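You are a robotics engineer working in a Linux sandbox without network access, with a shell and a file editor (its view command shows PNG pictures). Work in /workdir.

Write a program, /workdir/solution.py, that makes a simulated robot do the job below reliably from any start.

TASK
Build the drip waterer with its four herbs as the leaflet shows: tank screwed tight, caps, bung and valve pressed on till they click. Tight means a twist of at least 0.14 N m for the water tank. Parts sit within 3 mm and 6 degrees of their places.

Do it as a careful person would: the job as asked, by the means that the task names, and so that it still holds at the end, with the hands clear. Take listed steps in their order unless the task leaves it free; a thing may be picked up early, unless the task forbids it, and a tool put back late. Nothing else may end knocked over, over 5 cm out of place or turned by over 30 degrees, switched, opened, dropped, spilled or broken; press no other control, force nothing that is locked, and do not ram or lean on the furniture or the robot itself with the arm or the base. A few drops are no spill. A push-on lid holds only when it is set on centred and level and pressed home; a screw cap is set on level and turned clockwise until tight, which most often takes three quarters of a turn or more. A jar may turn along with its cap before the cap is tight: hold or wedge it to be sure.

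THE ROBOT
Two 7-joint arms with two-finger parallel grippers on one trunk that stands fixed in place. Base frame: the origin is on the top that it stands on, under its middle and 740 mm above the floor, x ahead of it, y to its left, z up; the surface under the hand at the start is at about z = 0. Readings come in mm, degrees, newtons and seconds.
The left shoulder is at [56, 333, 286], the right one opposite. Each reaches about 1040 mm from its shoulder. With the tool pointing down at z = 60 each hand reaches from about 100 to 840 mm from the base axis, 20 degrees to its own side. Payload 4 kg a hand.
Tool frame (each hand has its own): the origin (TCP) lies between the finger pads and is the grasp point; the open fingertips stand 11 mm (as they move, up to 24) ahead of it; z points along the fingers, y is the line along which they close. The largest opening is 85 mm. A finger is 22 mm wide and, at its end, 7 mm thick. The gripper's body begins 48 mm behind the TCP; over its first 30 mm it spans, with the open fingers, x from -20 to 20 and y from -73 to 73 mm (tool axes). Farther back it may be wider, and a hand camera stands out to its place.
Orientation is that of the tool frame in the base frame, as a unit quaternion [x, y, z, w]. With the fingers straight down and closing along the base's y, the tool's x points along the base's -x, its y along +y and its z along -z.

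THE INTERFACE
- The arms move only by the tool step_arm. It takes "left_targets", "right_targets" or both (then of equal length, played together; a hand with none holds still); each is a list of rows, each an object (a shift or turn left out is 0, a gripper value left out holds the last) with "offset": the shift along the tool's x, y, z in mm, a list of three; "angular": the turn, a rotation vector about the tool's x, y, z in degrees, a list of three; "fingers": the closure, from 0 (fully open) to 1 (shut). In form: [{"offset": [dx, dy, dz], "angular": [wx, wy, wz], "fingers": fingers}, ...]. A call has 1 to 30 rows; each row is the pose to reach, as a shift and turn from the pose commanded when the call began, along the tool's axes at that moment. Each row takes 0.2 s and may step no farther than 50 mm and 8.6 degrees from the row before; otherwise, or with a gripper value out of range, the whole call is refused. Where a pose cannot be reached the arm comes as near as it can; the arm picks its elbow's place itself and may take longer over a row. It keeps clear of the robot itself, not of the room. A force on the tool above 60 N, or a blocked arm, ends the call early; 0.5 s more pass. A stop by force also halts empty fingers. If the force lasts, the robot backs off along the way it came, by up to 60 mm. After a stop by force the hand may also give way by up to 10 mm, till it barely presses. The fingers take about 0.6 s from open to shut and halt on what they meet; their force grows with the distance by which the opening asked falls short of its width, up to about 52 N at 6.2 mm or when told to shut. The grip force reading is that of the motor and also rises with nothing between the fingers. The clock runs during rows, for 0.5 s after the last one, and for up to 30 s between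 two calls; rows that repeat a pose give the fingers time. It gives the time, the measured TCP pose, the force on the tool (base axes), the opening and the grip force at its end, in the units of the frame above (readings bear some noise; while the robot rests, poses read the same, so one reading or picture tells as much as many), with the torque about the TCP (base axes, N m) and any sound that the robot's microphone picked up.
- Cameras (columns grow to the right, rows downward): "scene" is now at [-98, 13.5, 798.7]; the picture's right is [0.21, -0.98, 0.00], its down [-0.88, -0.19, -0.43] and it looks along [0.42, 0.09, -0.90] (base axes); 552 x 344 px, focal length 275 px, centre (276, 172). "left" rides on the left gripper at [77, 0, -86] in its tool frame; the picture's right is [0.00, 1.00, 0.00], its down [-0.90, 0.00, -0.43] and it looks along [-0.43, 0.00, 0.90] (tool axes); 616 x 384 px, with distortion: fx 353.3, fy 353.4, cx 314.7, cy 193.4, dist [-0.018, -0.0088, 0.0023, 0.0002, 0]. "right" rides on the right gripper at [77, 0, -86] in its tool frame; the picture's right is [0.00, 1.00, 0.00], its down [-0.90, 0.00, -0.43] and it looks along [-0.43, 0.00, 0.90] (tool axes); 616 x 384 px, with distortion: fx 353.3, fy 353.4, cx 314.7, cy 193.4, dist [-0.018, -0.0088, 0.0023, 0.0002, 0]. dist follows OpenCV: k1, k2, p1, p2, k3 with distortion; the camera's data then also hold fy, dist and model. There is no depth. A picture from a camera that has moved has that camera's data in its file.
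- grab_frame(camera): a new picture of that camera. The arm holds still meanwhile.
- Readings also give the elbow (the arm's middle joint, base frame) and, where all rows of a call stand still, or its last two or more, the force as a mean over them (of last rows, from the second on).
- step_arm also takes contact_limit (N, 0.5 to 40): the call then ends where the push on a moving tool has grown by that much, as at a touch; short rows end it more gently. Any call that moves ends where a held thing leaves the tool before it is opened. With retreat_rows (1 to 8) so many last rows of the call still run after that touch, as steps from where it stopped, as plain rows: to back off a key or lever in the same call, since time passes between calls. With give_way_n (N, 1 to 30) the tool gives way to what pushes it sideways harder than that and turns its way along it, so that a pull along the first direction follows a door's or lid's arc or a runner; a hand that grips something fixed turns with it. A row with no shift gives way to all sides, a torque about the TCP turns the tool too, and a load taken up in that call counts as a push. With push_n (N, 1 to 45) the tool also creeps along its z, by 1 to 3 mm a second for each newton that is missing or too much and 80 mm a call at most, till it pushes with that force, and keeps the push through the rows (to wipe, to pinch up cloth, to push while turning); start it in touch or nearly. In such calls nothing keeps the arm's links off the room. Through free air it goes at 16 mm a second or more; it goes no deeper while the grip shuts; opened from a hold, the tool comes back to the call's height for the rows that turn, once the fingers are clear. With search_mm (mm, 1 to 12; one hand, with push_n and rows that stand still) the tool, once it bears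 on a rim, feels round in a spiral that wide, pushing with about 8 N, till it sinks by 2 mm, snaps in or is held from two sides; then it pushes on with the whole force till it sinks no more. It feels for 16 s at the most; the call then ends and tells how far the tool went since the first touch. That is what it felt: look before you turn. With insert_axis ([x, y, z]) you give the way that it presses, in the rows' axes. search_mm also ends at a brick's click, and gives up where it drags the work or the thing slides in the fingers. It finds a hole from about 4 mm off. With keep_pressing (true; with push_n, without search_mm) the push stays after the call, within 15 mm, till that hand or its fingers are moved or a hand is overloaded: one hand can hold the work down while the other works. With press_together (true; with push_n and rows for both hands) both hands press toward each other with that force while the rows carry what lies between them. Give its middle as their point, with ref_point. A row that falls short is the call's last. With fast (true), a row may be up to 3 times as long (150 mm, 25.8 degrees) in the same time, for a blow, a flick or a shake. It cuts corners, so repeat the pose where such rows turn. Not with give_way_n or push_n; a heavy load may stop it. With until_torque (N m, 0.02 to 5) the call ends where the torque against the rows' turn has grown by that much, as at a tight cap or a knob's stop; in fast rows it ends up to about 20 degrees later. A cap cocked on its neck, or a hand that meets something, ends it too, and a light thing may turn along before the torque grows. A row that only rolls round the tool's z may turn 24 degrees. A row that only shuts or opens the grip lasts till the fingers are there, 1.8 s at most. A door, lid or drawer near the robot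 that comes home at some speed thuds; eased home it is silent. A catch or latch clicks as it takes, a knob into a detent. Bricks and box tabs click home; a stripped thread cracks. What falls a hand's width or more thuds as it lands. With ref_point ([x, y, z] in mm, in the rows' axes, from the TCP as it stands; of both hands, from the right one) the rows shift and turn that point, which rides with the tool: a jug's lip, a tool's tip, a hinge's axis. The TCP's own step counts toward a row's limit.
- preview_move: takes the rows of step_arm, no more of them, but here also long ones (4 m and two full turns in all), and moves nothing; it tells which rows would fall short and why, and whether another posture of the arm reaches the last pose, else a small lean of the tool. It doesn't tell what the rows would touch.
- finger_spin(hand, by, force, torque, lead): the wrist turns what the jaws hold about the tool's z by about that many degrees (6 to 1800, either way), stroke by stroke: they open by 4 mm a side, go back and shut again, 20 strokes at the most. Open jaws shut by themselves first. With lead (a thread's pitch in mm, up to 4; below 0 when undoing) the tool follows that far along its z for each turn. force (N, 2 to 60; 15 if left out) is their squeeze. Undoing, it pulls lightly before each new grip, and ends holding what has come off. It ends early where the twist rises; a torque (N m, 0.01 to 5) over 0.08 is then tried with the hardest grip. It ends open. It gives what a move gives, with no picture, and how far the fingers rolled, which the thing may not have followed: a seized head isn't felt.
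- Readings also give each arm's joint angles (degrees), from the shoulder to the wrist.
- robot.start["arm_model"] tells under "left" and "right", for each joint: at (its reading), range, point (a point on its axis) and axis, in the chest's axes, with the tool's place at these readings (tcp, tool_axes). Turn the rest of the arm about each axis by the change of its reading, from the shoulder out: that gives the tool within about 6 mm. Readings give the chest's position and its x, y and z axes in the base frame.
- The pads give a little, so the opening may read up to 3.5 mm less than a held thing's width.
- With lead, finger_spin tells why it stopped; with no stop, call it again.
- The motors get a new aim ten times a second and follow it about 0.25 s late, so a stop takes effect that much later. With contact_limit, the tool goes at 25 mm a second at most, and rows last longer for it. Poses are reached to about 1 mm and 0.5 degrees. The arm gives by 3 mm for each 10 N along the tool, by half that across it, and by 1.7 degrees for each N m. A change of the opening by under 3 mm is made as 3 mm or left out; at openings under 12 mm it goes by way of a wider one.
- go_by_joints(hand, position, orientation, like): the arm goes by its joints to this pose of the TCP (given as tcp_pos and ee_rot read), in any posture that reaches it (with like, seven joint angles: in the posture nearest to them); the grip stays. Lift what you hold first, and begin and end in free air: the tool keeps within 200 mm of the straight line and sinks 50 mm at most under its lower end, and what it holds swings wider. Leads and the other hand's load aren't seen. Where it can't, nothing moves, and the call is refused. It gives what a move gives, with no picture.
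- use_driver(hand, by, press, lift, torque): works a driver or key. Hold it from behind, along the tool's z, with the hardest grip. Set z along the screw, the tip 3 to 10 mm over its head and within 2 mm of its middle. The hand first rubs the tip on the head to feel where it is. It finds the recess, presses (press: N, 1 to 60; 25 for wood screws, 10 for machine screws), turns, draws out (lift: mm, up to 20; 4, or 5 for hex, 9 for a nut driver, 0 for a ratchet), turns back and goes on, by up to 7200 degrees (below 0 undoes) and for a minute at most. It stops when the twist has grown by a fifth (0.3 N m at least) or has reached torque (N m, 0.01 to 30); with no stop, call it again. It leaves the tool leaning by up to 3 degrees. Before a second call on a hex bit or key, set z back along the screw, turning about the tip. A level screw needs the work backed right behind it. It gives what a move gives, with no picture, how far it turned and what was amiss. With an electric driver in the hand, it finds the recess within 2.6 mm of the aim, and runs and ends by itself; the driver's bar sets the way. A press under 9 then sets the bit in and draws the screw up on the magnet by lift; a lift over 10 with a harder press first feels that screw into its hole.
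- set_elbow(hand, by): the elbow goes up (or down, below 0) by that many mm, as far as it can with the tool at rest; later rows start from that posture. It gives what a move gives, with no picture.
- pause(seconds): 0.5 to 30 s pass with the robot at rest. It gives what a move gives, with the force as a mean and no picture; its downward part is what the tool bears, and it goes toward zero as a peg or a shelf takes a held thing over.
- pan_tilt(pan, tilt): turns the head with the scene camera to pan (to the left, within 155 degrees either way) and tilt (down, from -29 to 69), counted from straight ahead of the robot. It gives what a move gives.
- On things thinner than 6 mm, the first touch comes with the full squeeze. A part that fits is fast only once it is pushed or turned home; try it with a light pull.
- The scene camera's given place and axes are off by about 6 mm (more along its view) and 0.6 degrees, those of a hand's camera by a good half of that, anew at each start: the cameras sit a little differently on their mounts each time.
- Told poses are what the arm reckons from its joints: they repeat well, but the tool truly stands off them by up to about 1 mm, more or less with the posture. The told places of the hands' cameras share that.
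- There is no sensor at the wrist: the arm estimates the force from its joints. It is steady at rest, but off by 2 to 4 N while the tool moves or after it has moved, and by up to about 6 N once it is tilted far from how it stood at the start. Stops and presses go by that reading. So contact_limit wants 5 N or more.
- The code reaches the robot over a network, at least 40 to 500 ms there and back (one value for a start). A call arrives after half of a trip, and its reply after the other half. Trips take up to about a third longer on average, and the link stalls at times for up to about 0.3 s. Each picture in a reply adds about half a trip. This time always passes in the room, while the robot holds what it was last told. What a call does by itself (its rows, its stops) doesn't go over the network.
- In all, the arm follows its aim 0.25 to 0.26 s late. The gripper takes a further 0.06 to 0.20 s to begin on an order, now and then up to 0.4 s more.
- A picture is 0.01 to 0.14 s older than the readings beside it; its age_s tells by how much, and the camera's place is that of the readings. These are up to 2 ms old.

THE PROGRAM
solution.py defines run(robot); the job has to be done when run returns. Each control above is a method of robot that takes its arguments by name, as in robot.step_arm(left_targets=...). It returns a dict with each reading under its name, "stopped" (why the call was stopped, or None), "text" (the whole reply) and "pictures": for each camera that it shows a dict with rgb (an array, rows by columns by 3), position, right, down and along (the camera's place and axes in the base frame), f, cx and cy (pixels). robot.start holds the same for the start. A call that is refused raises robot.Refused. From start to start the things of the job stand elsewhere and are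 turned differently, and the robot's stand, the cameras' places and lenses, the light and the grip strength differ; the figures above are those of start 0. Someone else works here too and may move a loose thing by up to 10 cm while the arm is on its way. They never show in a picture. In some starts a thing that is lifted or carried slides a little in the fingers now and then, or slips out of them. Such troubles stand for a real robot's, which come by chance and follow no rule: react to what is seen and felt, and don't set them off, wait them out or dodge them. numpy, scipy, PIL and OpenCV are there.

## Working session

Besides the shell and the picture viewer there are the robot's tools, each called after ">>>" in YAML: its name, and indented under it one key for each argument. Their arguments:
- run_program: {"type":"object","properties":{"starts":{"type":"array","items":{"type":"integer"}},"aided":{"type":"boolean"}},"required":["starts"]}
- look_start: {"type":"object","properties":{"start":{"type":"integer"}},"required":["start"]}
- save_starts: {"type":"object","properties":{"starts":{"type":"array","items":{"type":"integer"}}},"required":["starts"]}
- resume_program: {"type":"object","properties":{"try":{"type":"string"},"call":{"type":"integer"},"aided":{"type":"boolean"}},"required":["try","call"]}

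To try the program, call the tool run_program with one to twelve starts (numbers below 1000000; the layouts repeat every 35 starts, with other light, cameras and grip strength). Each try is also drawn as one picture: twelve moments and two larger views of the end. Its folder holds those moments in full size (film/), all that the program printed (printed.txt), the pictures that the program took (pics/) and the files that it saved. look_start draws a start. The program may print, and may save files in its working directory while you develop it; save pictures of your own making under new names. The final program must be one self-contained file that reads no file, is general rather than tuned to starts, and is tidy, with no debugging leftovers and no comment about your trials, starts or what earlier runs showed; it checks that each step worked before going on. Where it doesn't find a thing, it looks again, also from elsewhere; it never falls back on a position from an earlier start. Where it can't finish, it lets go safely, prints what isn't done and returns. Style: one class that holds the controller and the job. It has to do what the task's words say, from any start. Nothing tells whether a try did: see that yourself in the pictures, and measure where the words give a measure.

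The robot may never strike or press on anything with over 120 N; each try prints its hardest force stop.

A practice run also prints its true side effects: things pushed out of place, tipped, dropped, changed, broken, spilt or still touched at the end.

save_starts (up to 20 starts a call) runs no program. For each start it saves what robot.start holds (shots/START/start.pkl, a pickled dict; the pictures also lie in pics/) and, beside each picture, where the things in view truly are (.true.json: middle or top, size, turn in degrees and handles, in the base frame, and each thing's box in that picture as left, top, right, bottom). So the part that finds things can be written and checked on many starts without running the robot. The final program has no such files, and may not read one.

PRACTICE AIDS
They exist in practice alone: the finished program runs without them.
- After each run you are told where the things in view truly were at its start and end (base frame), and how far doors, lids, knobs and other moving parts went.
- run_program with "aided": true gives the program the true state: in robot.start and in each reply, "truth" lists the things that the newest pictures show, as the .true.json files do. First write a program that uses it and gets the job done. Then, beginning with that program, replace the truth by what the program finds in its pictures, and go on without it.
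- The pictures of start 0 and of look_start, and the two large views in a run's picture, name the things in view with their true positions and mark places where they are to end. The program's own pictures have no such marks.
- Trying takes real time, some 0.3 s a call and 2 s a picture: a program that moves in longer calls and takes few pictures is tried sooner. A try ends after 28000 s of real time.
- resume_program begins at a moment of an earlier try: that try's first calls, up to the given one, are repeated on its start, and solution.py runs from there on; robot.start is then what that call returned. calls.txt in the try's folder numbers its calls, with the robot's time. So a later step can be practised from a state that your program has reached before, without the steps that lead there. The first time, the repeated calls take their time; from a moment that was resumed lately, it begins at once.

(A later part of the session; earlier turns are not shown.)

```bash
cd /workdir && cat src/c_see.py
```

```text
# ---------------------------------------------------------------------------- pictures

CHANNELS = {"light": (0.33, 0.34, 0.33), "black": (-0.5, -0.4, -0.1), "white": (0, 0, 1), "clear": (-1, 0, 1),
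            "red": (1, -1, 0), "clay": (1.5, -1.5, 0), "yellow": (0, 1, -1), "blue": (-1, 0, 1),
            "green": (-1, 1, 0), "any": (0, 0, 0)}


def project(view, points):
    """Pixels of the points; those behind or far beside the camera land outside the picture."""
    local = apply(inverse(view.camera), points)
    x, y = np.clip(local[:, :2] / np.maximum(local[:, 2:], 5.0), -2, 2).T
    k1, k2, p1, p2 = view.distortion[:4]
    r2 = x * x + y * y
    gain = 1 + k1 * r2 + k2 * r2 * r2
    return np.c_[x * gain + 2 * p1 * x * y + p2 * (r2 + 2 * x * x),
                 y * gain + 2 * p2 * x * y + p1 * (r2 + 2 * y * y)] * view.focal + view.centre


def ground(view, pixels, z):
    """Where the pixels' rays meet the level z."""
    flat = (np.array(pixels, float).reshape(-1, 1, 2) - view.centre) / view.focal
    flat = cv2.undistortPoints(flat, np.eye(3), view.distortion)[:, 0]
    rays = np.c_[flat, np.ones(len(flat))] @ view.camera[:3, :3].T
    eye = view.camera[:3, 3]
    return eye + rays * (z - eye[2]) / np.minimum(rays[:, 2:], -0.05)


def framed(view, pixels, border=4):
    return np.all((pixels > border) & (pixels < np.array(view.rgb.shape[1::-1]) - 1 - border), axis=1)


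def in_sight(tools, points, opening):
    """The share of the points that a hand's camera would show past the fingers, for each tool pose."""
    local = apply(inverse(tools), points)
    rays = apply(inverse(CAMERA), local)
    shown = np.all(np.abs(rays[..., :2]) < rays[..., 2:] * [0.85, 0.52], axis=2)
    hand = gather([(np.eye(4), piece) for piece in fingers(opening) + HAND_BODY[:1]])
    return (shown & ~hidden(CAMERA[:3, 3], local.reshape(-1, 3), hand).reshape(shown.shape)).mean(1)


def sample(image, pixels):
    pixels = pixels.astype(np.float32)
    return cv2.remap(image, pixels[..., 0], pixels[..., 1], cv2.INTER_LINEAR, borderMode=cv2.BORDER_REPLICATE)


def outline(view, kind, pose, solids):
    """Points (in its own frame) on a thing's visible edges, their outward directions and colour channels."""
    form, eye = SHAPES[kind], view.camera[:3, 3]
    hulls, edges = [], []
    for piece in form.pieces:
        if apply(inverse(view.camera) @ pose, piece.points)[:, 2].min() < 15:
            continue
        pixels = project(view, apply(pose, piece.points))
        order = cv2.convexHull(pixels.astype(np.float32), returnPoints=False)[::-1, 0]
        hulls.append(pixels[order])
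        if piece.colour in CHANNELS:
            edges.append((piece.points[order], piece.points[np.roll(order, -1)], piece.colour, len(hulls) - 1))
    for edge in form.rims:
        if angle(pose[:3, :3] @ edge.normal, eye - apply(pose, edge.start)[0]) < 68:
            edges.append((edge.start, edge.end, edge.colour, -1))
    if not edges:
        return np.zeros((3, 0, 3))
    start, end = (np.vstack([edge[k] for edge in edges]) for k in (0, 1))
    channels = np.vstack([np.tile(CHANNELS[edge[2]], (len(edge[0]), 1)) for edge in edges])
    owner = np.concatenate([np.full(len(edge[0]), edge[3]) for edge in edges])
    lengths = np.linalg.norm(project(view, apply(pose, end)) - project(view, apply(pose, start)), axis=1)
    counts = np.clip(np.diff(np.r_[0, np.cumsum(lengths / 3).round()]), 0, 24).astype(int)
    index = np.repeat(np.arange(len(counts)), counts)
    share = (np.concatenate([np.arange(n) for n in counts]) + 0.5) / counts[index]
    points = start[index] + share[:, None] * (end - start)[index]
    placed = apply(pose, points)
    pixels = project(view, placed)
    along = unit(project(view, apply(pose, points + 0.01 * (end - start)[index])) - pixels)
    keep = framed(view, pixels) & ~hidden(eye, placed, solids, pad=1.5)
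    for number, hull in enumerate(hulls):
        sides = unit(np.roll(hull, -1, 0) - hull)
        depth = (pixels[:, None] - hull)[..., 0] * sides[:, 1] - (pixels[:, None] - hull)[..., 1] * sides[:, 0]
        keep &= (depth.min(1) < -1.5) | np.isin(owner[index], (number, -1))
    on_rim = keep & (owner[index] < 0)
    keep[on_rim] = ~hidden(eye, placed[on_rim] + unit(eye - placed[on_rim]), gather([(pose, p) for p in form.pieces]))
    return points[keep], np.c_[-along[:, 1], along[:, 0]][keep], channels[index][keep]


def edge_offsets(view, pixels, outward, channels, reach):
    """How far out along each direction the picture's edge lies, and how clear it is.

    An edge is a drop in the colour channel, or a strong change of any sort; with a channel of zeros, any change.
    """
    steps = np.arange(-np.ceil(reach) - 1, np.ceil(reach) + 1.1, 0.5)
    values = sample(view.logs, pixels[:, None] + steps[:, None] * outward[:, None])
    change = values[:, :-4] - values[:, 4:]
    drop = np.linalg.norm(change, axis=2) * np.where(channels.any(1), 0.3, 1)[:, None]
    drop = np.maximum(drop, (change * channels[:, None]).sum(2))
    best = np.argmax(np.minimum(drop, 0.3 * drop + 0.2) * np.exp(-0.5 * (steps[2:-2] / reach) ** 2), axis=1)
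    offsets, across = steps[2:-2][best], np.linspace(-2, 2, 9)
    for _ in range(2):
        colours = sample(view.rgb, pixels[:, None] + (offsets[:, None] + across)[..., None] * outward[:, None])
        change = colours[:, :1] - colours[:, -1:]
        inside = ((colours - colours[:, -1:]) * change).sum(2) / ((change ** 2).sum(2) + 1e-6)
        offsets = offsets + np.clip(0.5 * np.clip(inside, 0, 1).sum(1) - 2.25, -0.8, 0.8)
    return offsets, np.clip(drop[np.arange(len(best)), best] / 0.1 - 0.5, 0, 1)


def align(view, solids, kind, pose, spread, frame=None, reach=3.0):
    """Fits a thing's pose to the edges in a picture.

    spread: how far the pose may be off, along and about the axes of frame (by default level
    axes at the thing's middle); reach: how many mm to look for the edges.  The result's
    support is the share of the visible outline that the picture confirms.
    """
    if frame is None:
        frame = shift(*middle(kind, pose))
    spread, change, local = np.array(spread, float), np.zeros(6), inverse(frame) @ pose
    free, zoom = np.flatnonzero(spread), view.focal[0] / np.linalg.norm(frame[:3, 3] - view.camera[:3, 3])
    # One more unknown moves all edges outward alike, so that a slightly wrong size isn't read as distance.
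    stiffness, reach = np.r_[spread[free], 0.1 + 0.1 * zoom] ** -2, max(2.5, reach * zoom)
    for span in np.r_[np.geomspace(reach, 2, 2 + int(np.log2(reach))), 1.5]:
        points, outward, channels = outline(view, kind, frame @ twist(change) @ local, solids)
        if not len(points):
            return Record(pose=pose, change=change, count=0, support=0.0)
        pixels, *moved = (project(view, apply(frame @ twist(change + nudge) @ local, points))
                          for nudge in np.r_[np.zeros((1, 6)), 0.01 * np.eye(6)[free]])
        slopes = np.c_[((moved - pixels) * outward).sum(2).T / 0.01, np.ones(len(points))]
        errors, clear = edge_offsets(view, pixels, outward, channels, span)
        left = errors
        for scale in np.array([4, 2, 1, 1]) * max(0.6, span / 5):
            weights = clear / (1 + (left / scale) ** 2) * min(1, 50 / len(errors)) / (0.3 + 0.2 * zoom) ** 2
            normal = slopes.T @ (slopes * weights[:, None]) + np.diag(stiffness)
            step = np.linalg.solve(normal, slopes.T @ (errors * weights) - np.r_[change[free], 0] * stiffness)
            left = errors - slopes @ step
        change[free] += step[:-1]
    return Record(pose=frame @ twist(change) @ local, change=change, count=len(left),
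                  support=((np.abs(left) < 1.2) & (clear > 0.4)).sum() / max(len(left), 12))


def middle(kind, pose):
    return apply(pose, SHAPES[kind].points.max(0)[None] * UP / 2)[0]


def resting(kind, tilt, heading, x, y, level=0.0):
    """The pose of a thing that lies with its middle over (x, y)."""
    pose = turn(z=heading) @ turn(y=tilt)
    pose[:3, 3] = (np.array([x, y, 0.0]) - middle(kind, pose)) * [1, 1, 0]
    return shift(z=level - apply(pose, SHAPES[kind].points)[:, 2].min()) @ pose


def open_pixels(view, solids, bench=None):
    """Which pixels look at the bench top with no solid between; with the bench's pose, at this kit's bay."""
    rows, columns = view.rgb.shape[:2]
    spots = ground(view, grid(range(2, rows, 4), range(2, columns, 4))[:, ::-1], 2.0)
    free = ~hidden(view.camera[:3, 3], spots, solids, pad=2.0)
    if bench is not None:
        spots = apply(inverse(bench), spots)[:, :2]
        free &= np.all((spots > BAY[0] - 10) & (spots < BAY[1] + 10), 1)
    return cv2.resize(cv2.erode(np.uint8(free).reshape(rows // 4, -1), np.ones((3, 3))), (columns, rows)) > 0


def from_above(view, image, xs, ys, z):
    """An image laid on the level z; what the picture doesn't show is 0."""
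    pixels = project(view, grid(xs, ys, [z]))
    return sample(image, pixels.reshape(len(xs), len(ys), 2)) * framed(view, pixels, 1).reshape(len(xs), len(ys))


def evidence(view, valid):
    """For each colour, how much every pixel speaks for it (1) or against it (-1); 0 where it isn't valid."""
    warmth, tint = np.moveaxis(view.logs @ np.float32([[0.55, 0.83], [0.28, -1.38], [-0.83, 0.55]]), 2, 0)
    light = view.logs[..., 1]
    wood = valid & (warmth > 0.27) & (np.abs(tint) < 0.14)
    if wood.sum() > 2000:
        tint = tint - np.median(tint[wood])
    paleness = np.percentile(np.r_[warmth[valid & (np.abs(tint) < 0.14)], 0.5], 80) - warmth
    wood = (wood & (np.abs(tint) < 0.08)).astype(np.float32)

    def nearby(values, usual):
        for size, weight in ((161, 0.002), (35, 0.03)):
            usual = (cv2.blur(values * wood, (size, size)) + weight * usual) / (cv2.blur(wood, (size, size)) + weight)
        return usual

    shade, pale = nearby(light, np.median(light)) - light, 1 - warmth / nearby(warmth, 0.5)
    plain = (0.17 - np.abs(tint)) / 0.05
    maps = {"red": [(tint - 0.42) / 0.15], "clay": [(tint - 0.1) / 0.06, (0.55 - tint) / 0.1],
            "yellow": [(warmth - 2.5 * tint - 1.15) / 0.2, (warmth - 0.6) / 0.15], "blue": [(-warmth - 0.17) / 0.12],
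            "green": [(-tint - 0.16) / 0.08, (0.6 - warmth) / 0.1, (warmth + 0.55) / 0.1],
            "black": [(shade + 0.6 * pale - 0.55) / 0.2, (shade - 0.1) / 0.15, plain + 1],
            "plate": [(pale - 0.55) / 0.15, plain], "white": [(pale - 0.4) / 0.15, plain, (0.75 - shade) / 0.2],
            "clear": [(pale - 0.3) / 0.25, plain], "paper": [(paleness - 0.29) / 0.06], "hole": [(shade - 0.45) / 0.25]}
    maps = {colour: np.clip(np.min(parts, axis=0), -1, 1) * valid for colour, parts in maps.items()}
    for colour in ("red", "yellow", "blue"):
        maps[colour] = np.maximum(maps[colour], -np.clip((view.rgb.max(2) - 18) / 20, 0, 1))
    clutter = np.max([maps[colour] for colour in maps if colour != "hole"] + [np.float32(0.3) * ~valid], axis=0)
    return {**maps, "soil": np.maximum(maps["black"], maps["green"]), "any": np.zeros_like(clutter),
            "clutter": clutter, "valid": np.float32(valid)}


def stencils(view, kind, pose, origin, scale, size):
    """The thing's picture, as one mask for each of its colours."""
    def mask(points):
        pixels = (project(view, apply(pose, points)) - origin) * scale
        hull = cv2.convexHull((16 * (pixels - 0.5 * unit(pixels - pixels.mean(0)))).astype(np.int32))
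        return cv2.fillConvexPoly(np.zeros((size, size), np.float32), hull, 1, shift=4)

    if kind == "tank" and pose[2, 2] > 0.9:
        # Upright, the clear tank shows only its rim and, through its mouth, its floor.
        outer, mouth, floor = (mask(circle(radius, z, 24)) for radius, z in ((30, 100), (26.3, 100), (27, 17.5)))
        return {"clear": outer - mouth, "green": mouth * floor}
    pieces, masks, covered = [piece for piece in SHAPES[kind].pieces if piece.colour], {}, 0
    for piece in sorted(pieces, key=lambda piece: np.linalg.norm((pose @ piece.frame - view.camera)[:3, 3])):
        shown = mask(piece.points) * (1 - covered)
        masks[piece.colour], covered = masks.get(piece.colour, 0) + shown, covered + shown
    return masks


def match(view, maps, kind, poses, slack, size=64):
    """Slides a thing from the poses over the bench, by up to slack, to where its colours fit best."""
    centre = middle(kind, poses[0])
    scale = size * apply(inverse(view.camera), centre[None])[0, 2] / (2.6 * SHAPES[kind].size * view.focal[0])
    margin = int(size * slack / (2.6 * SHAPES[kind].size)) + 1
    pixel = project(view, centre[None])[0]
    origin = pixel - size / 2 / scale
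    warp = np.c_[scale * np.eye(2), margin - scale * origin]
    colours = {piece.colour for piece in SHAPES[kind].pieces if piece.colour} | {"valid", "clutter"}
    crops = {colour: cv2.warpAffine(maps[colour], warp, (size + 2 * margin,) * 2) for colour in colours}
    best = None
    for pose in poses:
        masks = stencils(view, kind, pose, origin, scale, size)
        whole = sum(masks.values())
        ring = cv2.dilate(whole, np.ones((11, 11))) - cv2.dilate(whole, np.ones((5, 5)))
        masks["clutter"] = -ring * whole.sum() / (ring.sum() + 1)
        scores = sum(cv2.matchTemplate(crops[colour], mask, cv2.TM_CCORR) for colour, mask in masks.items())
        row, column = np.unravel_index(np.argmax(scores), scores.shape)
        score = scores[row, column]
        if best is None or score > best.area * scale ** 2:
            move = ground(view, pixel + np.array([column - margin, row - margin]) / scale, centre[2])[0] - centre
            shown = (crops["valid"][row:row + size, column:column + size] * whole).sum() / (whole.sum() + 1)
            best = Record(kind=kind, pose=shift(*move) @ pose, area=score / scale ** 2,
                          quality=score / (whole.sum() + 1), shown=shown)
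    return best


def recognise(view, maps, kind, x, y, slack, level=0.0):
    """The best of all the ways in which a thing can lie near (x, y)."""
    form, found = SHAPES[kind], []
    for tilt in form.rests:
        span = 360 if tilt % 180 else 90 if form.square else 1
        poses = [resting(kind, tilt, heading, x, y, level) for heading in range(0, span, 15)]
        pose = match(view, maps, kind, poses, slack).pose
        around = shift(*middle(kind, pose))
        poses = [around @ turn(z=by) @ inverse(around) @ pose for by in (range(-9, 10, 3) if span > 1 else [0])]
        found.append(match(view, maps, kind, poses, 0.2 * form.size))
    return max(found, key=lambda each: each.area * (1.04 if each is found[0] else 1))


def settle(looks, maps, kind, pose):
    """Fits a thing on the bench to the edges in its pictures, from this pose and from all other ways to lie there.

    looks: (view, solids) pairs, the newest first; the older ones count where they still show the thing.
    """
    form, (view, solids), poses = SHAPES[kind], looks[0], [pose]
    for tilt in form.rests if len(form.rests) > 1 else ():
        for heading in range(0, 360 if tilt % 180 else 1, 20):
            guess = resting(kind, tilt, heading, *middle(kind, pose)[:2])
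            poses.append(match(view, maps, kind, [guess], 0.8 * form.size).pose)
    fits = [align(view, solids, kind, pose, [3, 3, 0, 0, 0, 6 * (form.square or abs(pose[2, 2]) < 0.9)], reach=4)
            for pose in poses]
    fits = sorted(fits, key=lambda fit: -fit.support)[:8]
    supports = [[fit.support for fit in fits]] + [
        [align(*look, kind, fit.pose, [1, 1, 0, 0, 0, 1], reach=2).support for fit in fits] for look in looks[1:]]
    usual = [abs(angle(fit.pose[:3, 2], UP) - form.rests[0]) < 5 for fit in fits]
    scores = np.mean([row for row in supports if max(row) > 0.6 or row is supports[0]], axis=0)
    return fits[np.argmax(scores + 0.08 * np.array(usual))]


def blobs(view, maps, kind, colour):
    """Places on the bench where the picture has a patch of the colour, of about a thing's size."""
    form = SHAPES[kind]
    mask = cv2.morphologyEx((maps[colour] > 0).astype(np.uint8), cv2.MORPH_OPEN, np.ones((2, 2)))
    _, _, stats, centres = cv2.connectedComponentsWithStats(mask)
    places = ground(view, centres, middle(kind, resting(kind, form.rests[0], 0, 0, 0))[2])
    areas = stats[:, 4] * (apply(inverse(view.camera), places)[:, 2] / view.focal[0] / form.size) ** 2
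    return [places[k] for k in np.argsort(-areas) if k and 0.13 < areas[k] < 5]


def erase(view, maps, kind, pose):
    """Takes the pixels that a thing explains out of the evidence."""
    covered = np.zeros(view.rgb.shape[:2], np.uint8)
    for piece in SHAPES[kind].pieces:
        cv2.fillConvexPoly(covered, cv2.convexHull(project(view, apply(pose, piece.points)).astype(np.int32)), 1)
    covered = cv2.dilate(covered, np.ones((3, 3))) > 0
    for image in maps.values():
        image[covered] = 0


def sightings(view, maps, hints):
    """The parts that a picture shows, at patches of their colours or near (kind, place) hints."""
    taken = []
    for seeds in (hints, []):
        seeds = seeds + [(kind, place) for kind, form in SHAPES.items() if form.count
                         for colour in {piece.colour: 0 for piece in form.pieces}
                         for place in blobs(view, maps, kind, colour)]
        readings = [recognise(view, maps, kind, *place[:2], 0.7 * SHAPES[kind].size) for kind, place in seeds]
        for reading in sorted(readings, key=lambda each: -each.area * abs(each.quality)):
            found = match(view, maps, reading.kind, [reading.pose], 0)
            if found.shown > 0.6 and found.quality > 0.45:
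                taken.append(found)
                erase(view, maps, found.kind, found.pose)
    return taken


def same_turn(thing, pose):
    """Of the poses that look the same for a standing thing, the one nearest to its last."""
    if abs(pose[2, 2]) < 0.9 or thing.pose[2, 2] * pose[2, 2] < 0.9:
        return pose
    spin = untwist(inverse(pose) @ thing.pose)[5]
    return pose @ turn(z=90 * np.round(spin / 90) if SHAPES[thing.kind].square else spin)


def hollow(view, solids, at, radius):
    """How much darker a hole at this pose is than the face round it; 0 if it doesn't show."""
    inner, outer = (apply(at, circle(size, 0, 12)) for size in (0.5 * radius, radius + 2.2))
    if hidden(view.camera[:3, 3], outer, solids).any() or not framed(view, project(view, outer)).all():
        return 0.0
    return np.subtract(*(np.median(sample(view.logs[..., 1], project(view, ring)[None])) for ring in (outer, inner)))
```

```bash
cd /workdir && cat src/d_arm.py
```

```text
class Builder:
    """The controller of both arms, and the job."""

    def __init__(self, robot):
        self.robot = robot
        self.readings = dict(robot.start)
        self.arms = {hand: self.arm_model(hand) for hand in HANDS}
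        self.things = []
        self.held = None
        self.heard = ""
        self.fumbled = None
        self.amiss = []
        self.random = np.random.default_rng(0)

    # ------------------------------------------------------------------- kinematics

    def arm_model(self, hand):
        model, chest = self.readings["arm_model"][hand], np.array(self.readings["chest position"]) * UP
        axes, tool = unit(np.array(model["axis"], float)), shift(*np.add(model["tcp"], chest))
        tool[:3, :3] = Rotation.from_matrix(np.transpose(model["tool_axes"])).as_matrix()
        arm = Record(hand=hand, at=np.array(model["at"]), axes=axes, points=np.add(model["point"], chest), tool=tool,
                     limits=np.array(model["range"], float), cross=np.array([np.cross(np.eye(3), a) for a in axes]),
                     mount=None, trust=0.0, parked=False)
        arm.limits[1, 0] = -55
        straight, points, axes = (value[0] for value in self.forward(arm, np.zeros((1, 7))))
        arm.straight, arm.signs = straight[:3, :3], np.sign(axes[range(7), [2, 1, 2, 1, 2, 1, 2]])
        arm.shoulder = np.r_[points[0, :2], points[1, 2]]
        arm.lengths = np.diff([points[1, 2], points[3, 2], points[5, 2], straight[2, 3]])
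        arm.column = [lathe([(0, 48), (230, 48)], at=shift(*points[0, :2])),
                      lathe([(200, 70), (340, 70)], at=shift(*points[0, :2]))]
        return arm

    @staticmethod
    def forward(arm, joints):
        """Tool poses, and the joints' points and axes, for rows of joint angles."""
        angles = np.radians(joints - arm.at)[:, :, None, None]
        turns = np.eye(3) + np.sin(angles) * arm.cross + (1 - np.cos(angles)) * (arm.cross @ arm.cross)
        pose, points, axes = np.tile(np.eye(4), (len(joints), 1, 1)), [], []
        for k in range(7):
            points.append(pose[:, :3, :3] @ arm.points[k] + pose[:, :3, 3])
            axes.append(pose[:, :3, :3] @ arm.axes[k])
            pose[:, :3, :3] = pose[:, :3, :3] @ turns[:, k]
            pose[:, :3, 3] = points[k] - pose[:, :3, :3] @ arm.points[k]
        return pose @ arm.tool, np.stack(points, 1), np.stack(axes, 1)

    def follow(self, arm, joints, tools, rounds=5):
        """Moves the joints by the least amount to the tool poses; also tells which get there."""
        for _ in range(rounds):
            now, points, axes = self.forward(arm, joints)
            spin = tools[:, :3, :3] @ now[:, :3, :3].transpose(0, 2, 1)
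            error = np.c_[(tools - now)[:, :3, 3] / 1000, (spin - spin.transpose(0, 2, 1))[:, [2, 0, 1], [1, 2, 0]] / 2]
            slopes = np.concatenate([np.cross(axes, now[:, None, :3, 3] - points) / 1000, axes], 2)
            square = slopes.transpose(0, 2, 1) @ slopes + 1e-5 * np.eye(6)
            step = np.degrees(slopes @ np.linalg.solve(square, error[..., None]))[..., 0]
            joints = joints + step * np.minimum(1, 20 / (np.abs(step).max(1, keepdims=True) + 1e-9))
        spare = np.minimum(joints - arm.limits[:, 0], arm.limits[:, 1] - joints)
        return joints, (np.abs(error).max(1) < 1e-3) & np.all(spare > [6, 4, 6, 2.5, 6, 4, 6], 1) & (joints[:, 3] > 16)

    def postures(self, arm, tools):
        """Joint angles that reach the tool poses, with the elbow swung to many places, and each one's pose."""
        upper, fore, hand = arm.lengths
        reach = tools[:, :3, 3] - hand * tools[:, :3, 2] - arm.shoulder
        bends = ((reach ** 2).sum(1) - upper ** 2 - fore ** 2) / (2 * upper * fore)
        pairs = grid(np.flatnonzero((bends > -0.85) & (bends < 0.97)), np.arange(-90, 91, 18))
        index, swing = pairs[:, 0], np.radians(pairs[:, 1:])
        bend, out = np.arccos(bends[index, None]), unit(reach[index])
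        high = unit(UP - out * out[:, 2:])
        high = np.cos(swing) * high + np.sin(swing) * np.cross(out, high)
        lift = np.arctan2(fore * np.sin(bend), upper + fore * np.cos(bend))
        frames = [np.stack([np.sin(a) * out - np.cos(a) * high, np.cross(high, out),
                            np.cos(a) * out + np.sin(a) * high], 2) for a in (lift, lift - bend)]
        wrist = frames[1].transpose(0, 2, 1) @ tools[index, :3, :3] @ arm.straight.T
        seeds = np.vstack([np.c_[a, bend, b] for a in zyz(frames[0]) for b in zyz(wrist)])
        index = np.tile(index, 4)
        joints, good = self.follow(arm, (np.degrees(seeds) * arm.signs + 180) % 360 - 180, tools[index], 4)
        return joints[good], index[good]

    # --------------------------------------------------------------------- readings

    def joints(self, arm):
        return np.array(self.readings[arm.hand + "_joint angles"], float)

    def tool(self, arm):
        pose = shift(*self.readings[arm.hand + "_tcp_pos"])
        pose[:3, :3] = Rotation.from_quat(self.readings[arm.hand + "_ee_rot"]).as_matrix()
        return pose

    def opening(self, arm):
        return float(np.clip(self.readings[arm.hand + "_opening"], 0, 85))

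    def other(self, arm):
        return self.arms[HANDS[arm.hand == HANDS[0]]]

    # ------------------------------------------------------------------- free space

    def links(self, arm, joints):
        """The upper arm and the forearm."""
        points = self.forward(arm, joints[None])[1][0]
        pieces = []
        for start, end, radius in ((points[1], points[3], 68), (points[3], points[5], 62)):
            at = shift(*start) @ turn(*angle(UP, end - start) * unit(np.cross(UP, end - start)))
            pieces.append(lathe([(-50, radius), (np.linalg.norm(end - start) + 50, radius)], at=at, sides=8))
        return pieces

    def solids(self, arm=None, without=(), seeing=False, now=True):
        """What is in the way of an arm or a camera: now, or else once the other arm is parked."""
        placed = [(thing.pose, piece) for thing in self.things if thing.state != ("unseen" if seeing else "held")
                  and not any(thing is skipped for skipped in without) for piece in SHAPES[thing.kind].pieces]
        placed += [(np.eye(4), piece) for piece in (MAST if seeing else MAST + HEAD_ROOM)]
        for each in self.arms.values():
            placed += [(np.eye(4), piece) for piece in each.column]
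            if seeing or each is not arm:
                placed += [(np.eye(4), piece) for piece in self.links(each, self.joints(each) if now else PARKED)]
            if seeing or (now and each is not arm):
                body = HAND_BODY[:1] if each is arm else HAND_BODY
                placed += [(self.tool(each), piece) for piece in body + fingers(self.opening(each))]
        return gather(placed)

    @staticmethod
    def hand_balls(opening, cargo=None):
        """Balls that fill the hand and what it carries, a (kind, pose in the tool) pair."""
        centres, radii = balls(fingers(opening) + HAND_BODY)
        if cargo is None:
            return centres, radii
        inner, sizes = balls(SHAPES[cargo[0]].pieces)
        return np.vstack([centres, apply(cargo[1], inner)]), np.r_[radii, sizes]

    @staticmethod
    def hand_gaps(tools, hand, solids):
        """Room between the hand, at each tool pose, and each of the solids near it."""
        centres, radii = hand
        size = (np.linalg.norm(centres + 110 * UP, axis=1) + radii).max()
        near = (gaps(apply(tools, -110 * UP[None]), np.array([size]), solids) < 40).any(0)
        near[0] = True
        return gaps(apply(tools, centres), radii, Record(**{key: part[near] for key, part in vars(solids).items()}))

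    def arm_gaps(self, arm, joints, solids):
        """The least room between the links and the solids, or between the hand and its own upper arm."""
        tools, points, _ = self.forward(arm, joints)
        shoulder, elbow, wrist = points[:, 1, None], points[:, 3, None], points[:, 5, None]
        upper = shoulder + np.array([0.45, 0.65, 0.85, 1])[:, None] * (elbow - shoulder)
        fore = elbow + np.array([0.2, 0.4, 0.6, 0.8, 1])[:, None] * (wrist - elbow)
        room = gaps(np.concatenate([upper, fore], 1), np.array([55, 55, 68, 74, 66, 52, 50, 58, 64.0]), solids).min(1)
        hand = apply(tools, np.array([[0, 0, -10], [0, 0, -80], [55, 0, -120], [0, 0, -190.0]]))
        own = np.linalg.norm(hand[:, :, None] - upper[:, None], axis=3).min((1, 2)) - 125
        return np.minimum(room, own)

    def options(self, arm, starts, ends, hands, solids, near=0.5):
        """Postures for straight moves from the start poses to the end poses, with their costs in seconds.

        hands: the hand's balls on the way and at the end.
        """
        steps = [(starts, hands[0], 8.0), (0.6 * starts + 0.4 * ends, hands[0], near),
                 (0.25 * starts + 0.75 * ends, hands[0], near), (ends, hands[0], near), (ends, hands[1], near)]
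        alive, cost = np.arange(len(starts)), np.zeros(len(starts))
        for tools, hand, least in steps[::-1]:
            if len(alive):
                room = self.hand_gaps(tools[alive], hand, solids)
                cost[alive] += 2 * np.exp(-np.maximum(room[:, 1:], 0) / 6).sum(1)
                alive = alive[room.min(1) > least]
        first, index = self.postures(arm, starts[alive])
        index = alive[index]
        last, good = self.follow(arm, first, ends[index], 4)
        first, last, index = first[good], last[good], index[good]
        if not len(index):
            return None
        room = np.minimum(self.arm_gaps(arm, first, solids), self.arm_gaps(arm, last, solids))
        spare = np.minimum(*(np.minimum(q - arm.limits[:, 0], arm.limits[:, 1] - q) for q in (first, last)))
        cost = (cost[index] + 20 * np.exp(-room / 25) + (8 * np.exp(-spare / [12, 6, 12, 3, 12, 6, 12])).sum(1)
                + np.exp(-np.minimum(np.abs(first), np.abs(last))[:, [1, 5]] / 10) @ [4, 12]
                + np.abs(last - first).max(1) / 8)
        good = room > 12
        return Record(joints=first[good], index=index[good], cost=cost[good]) if good.any() else None

    @staticmethod
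    def duration(a, b):
        return cdist(np.atleast_2d(a), np.atleast_2d(b), "chebyshev") / 20

    def route(self, arm, goal):
        """Joint angles to pass on a free way from here to the goal, or None."""
        solids = self.solids(arm)
        cargo = (self.held.thing.kind, self.held.grip) if self.held and self.held.arm is arm else None
        hand = self.hand_balls(self.opening(arm), cargo)

        def room(joints):
            tools = self.forward(arm, joints)[0]
            free = np.minimum(self.hand_gaps(tools, hand, solids).min(1), self.arm_gaps(arm, joints, solids))
            return np.minimum(free, tools[:, 0, 3] - self.one("bench").pose[0, 3] - BAY[0, 0]) if cargo else free

        def passable(a, b):
            tcp = self.forward(arm, np.linspace(a, b, 9))[0][:, :3, 3]
            length = max(np.linalg.norm(np.diff(tcp, axis=0), axis=1).sum(), 4 * np.abs(b - a).max())
            joints = np.linspace(a, b, 3 + int(length / 14))
            from_ends = np.abs(joints[:, None] - ends).max(2)
            needed = np.minimum(16, (at_ends - 1 + 0.7 * from_ends).min(1))
            return all(np.all(room(joints[k::3]) > needed[k::3]) for k in (1, 0, 2))

        ends = np.array([self.joints(arm), goal])
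        at_ends, tools, nodes, raised = room(ends), self.forward(arm, ends)[0], [ends], ends
        for height in (50, 110, 180, 260):
            raised, good = self.follow(arm, raised, shift(z=height) @ tools, 6)
            nodes.append(raised[good])
        nodes, verdicts = np.vstack(nodes), {}
        for scatter in (0, 10, 20, 30, 45, 15, 60):
            if scatter:
                share = np.clip(self.random.uniform(-0.4, 1.4, (80, 1)), 0, 1)
                extra = ends[0] + share * (ends[1] - ends[0]) + self.random.normal(0, scatter, (80, 7))
                extra = np.clip(extra, arm.limits[:, 0] + 10, arm.limits[:, 1] - 10)
                nodes = np.vstack([nodes, extra[room(extra) > 30][:24]])
            times = self.duration(nodes, nodes) + cdist(nodes, nodes) / 200 + 1
            for (a, b), verdict in verdicts.items():
                times[a, b] = times[b, a] = times[a, b] * verdict
            for _ in range(40):
                before = dijkstra(times, indices=0, return_predecessors=True)[1]
                if before[1] < 0:
                    break
                path = [1]
                while path[0]:
                    path.insert(0, before[path[0]])
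                for a, b in zip(path, path[1:]):
                    if (a, b) not in verdicts:
                        verdicts[a, b] = passable(nodes[a], nodes[b])
                    if not verdicts[a, b]:
                        times[a, b] = times[b, a] = 0
                        break
                else:
                    return nodes[path[1:]]
        return None

    # ----------------------------------------------------------------------- motion

    def command(self, name, **arguments):
        """Calls the robot, keeps the readings and notices when a held part has gone."""
        reply = getattr(self.robot, name)(**arguments)
        self.readings.update(reply)
        self.heard += reply.get("heard") or ""
        if self.held:
            arm, thing = self.held.arm, self.held.thing
            thing.pose = self.tool(arm) @ self.held.grip
            if self.opening(arm) < self.held.width - 3.4 or "left the tool" in (reply.get("stopped") or ""):
                self.forget(thing)
                self.held, self.fumbled = None, arm
                raise RuntimeError(f"the {thing.kind} slipped out of the fingers")
        return reply

    def glide(self, arm, *goals, pace=30.0, opening=None, **limits):
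        """Moves the tool straight to each pose in turn, by up to pace mm a row."""
        moves = [np.zeros(6)]
        for goal in goals:
            move = untwist(inverse(self.tool(arm)) @ goal)
            way = move - moves[-1]
            count = int(max(np.linalg.norm(way[:3]) / pace, np.linalg.norm(way[3:]) / 6)) + 1
            moves += list(np.linspace(moves[-1], move, count + 1)[1:])
        grip = {} if opening is None else {"fingers": float(np.clip(1 - opening / 85, 0, 1))}
        rows = [{"offset": list(move[:3]), "angular": list(move[3:]), **grip} for move in moves[1:]]
        return self.command("step_arm", **{arm.hand + "_targets": rows}, **limits)

    def set_fingers(self, arm, opening):
        rows = [{"fingers": float(np.clip(1 - opening / 85, 0, 1))}] * 2
        return self.command("step_arm", **{arm.hand + "_targets": rows})

    def swing(self, arm, goal, stride=140):
        """Moves straight in the joints, in short pieces, as only their ends are sure to lie on that line."""
        start = self.joints(arm)
        tcp = self.forward(arm, np.linspace(start, goal, 11))[0][:, :3, 3]
        length = np.linalg.norm(np.diff(tcp, axis=0), axis=1).sum() / (2 if tcp[:, 2].min() > 400 else 1)
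        count = int(max(length, 2 * np.abs(goal - start).max()) / stride) + 1
        for joints in np.linspace(start, goal, count + 1)[1:]:
            tool = self.forward(arm, joints[None])[0][0]
            try:
                reply = self.command("go_by_joints", hand=arm.hand, position=list(tool[:3, 3]), like=list(joints),
                                     orientation=list(Rotation.from_matrix(tool[:3, :3]).as_quat()))
            except self.robot.Refused as refusal:
                if stride < 30:
                    raise RuntimeError(f"a move was refused: {refusal}") from refusal
                self.swing(arm, joints, stride / 2.5)
            else:
                wanted, reached = self.forward(arm, np.array([joints, self.joints(arm)]))[1]
                if reply["stopped"] or np.abs(wanted - reached).max() > 60:
                    raise RuntimeError(f"a move fell short: {reply['stopped']}")

    def travel(self, arm, choices):
        """Goes to the cheapest of the postures that has a free way to it; tells which, or None."""
        goals, costs = choices.joints, choices.cost.copy()
        for _ in range(4):
            best = np.argmin(costs)
            if np.isinf(costs[best]):
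                break
            way = self.route(arm, goals[best])
            if way is not None:
                for joints in way:
                    self.swing(arm, joints)
                return best
            costs[np.abs(goals - goals[best]).max(1) < 35] = np.inf
        return None

    def park(self, arm):
        """Raises the arm over its own shoulder, where it is out of the other's way."""
        goals = np.array([PARKED + [pan, 0, 0, 0, 0, 0, roll] for pan in (0, -15, 15) for roll in range(-135, 136, 45)])
        room = self.hand_gaps(self.forward(arm, goals)[0], self.hand_balls(85), self.solids(arm)).min(1)
        costs = np.where(room > 20, np.abs(goals - self.joints(arm))[:, 6] / 20 + np.abs(goals[:, 0]), np.inf)
        arm.parked = self.travel(arm, Record(joints=goals, cost=costs)) is not None

    def handover(self, arm):
        """What it costs to work with this arm next."""
        return 12 * (not self.other(arm).parked)

    def engage(self, arm):
        """Makes an arm the working one, with the other parked."""
        if not self.other(arm).parked:
            self.park(self.other(arm))
        arm.parked = False
```

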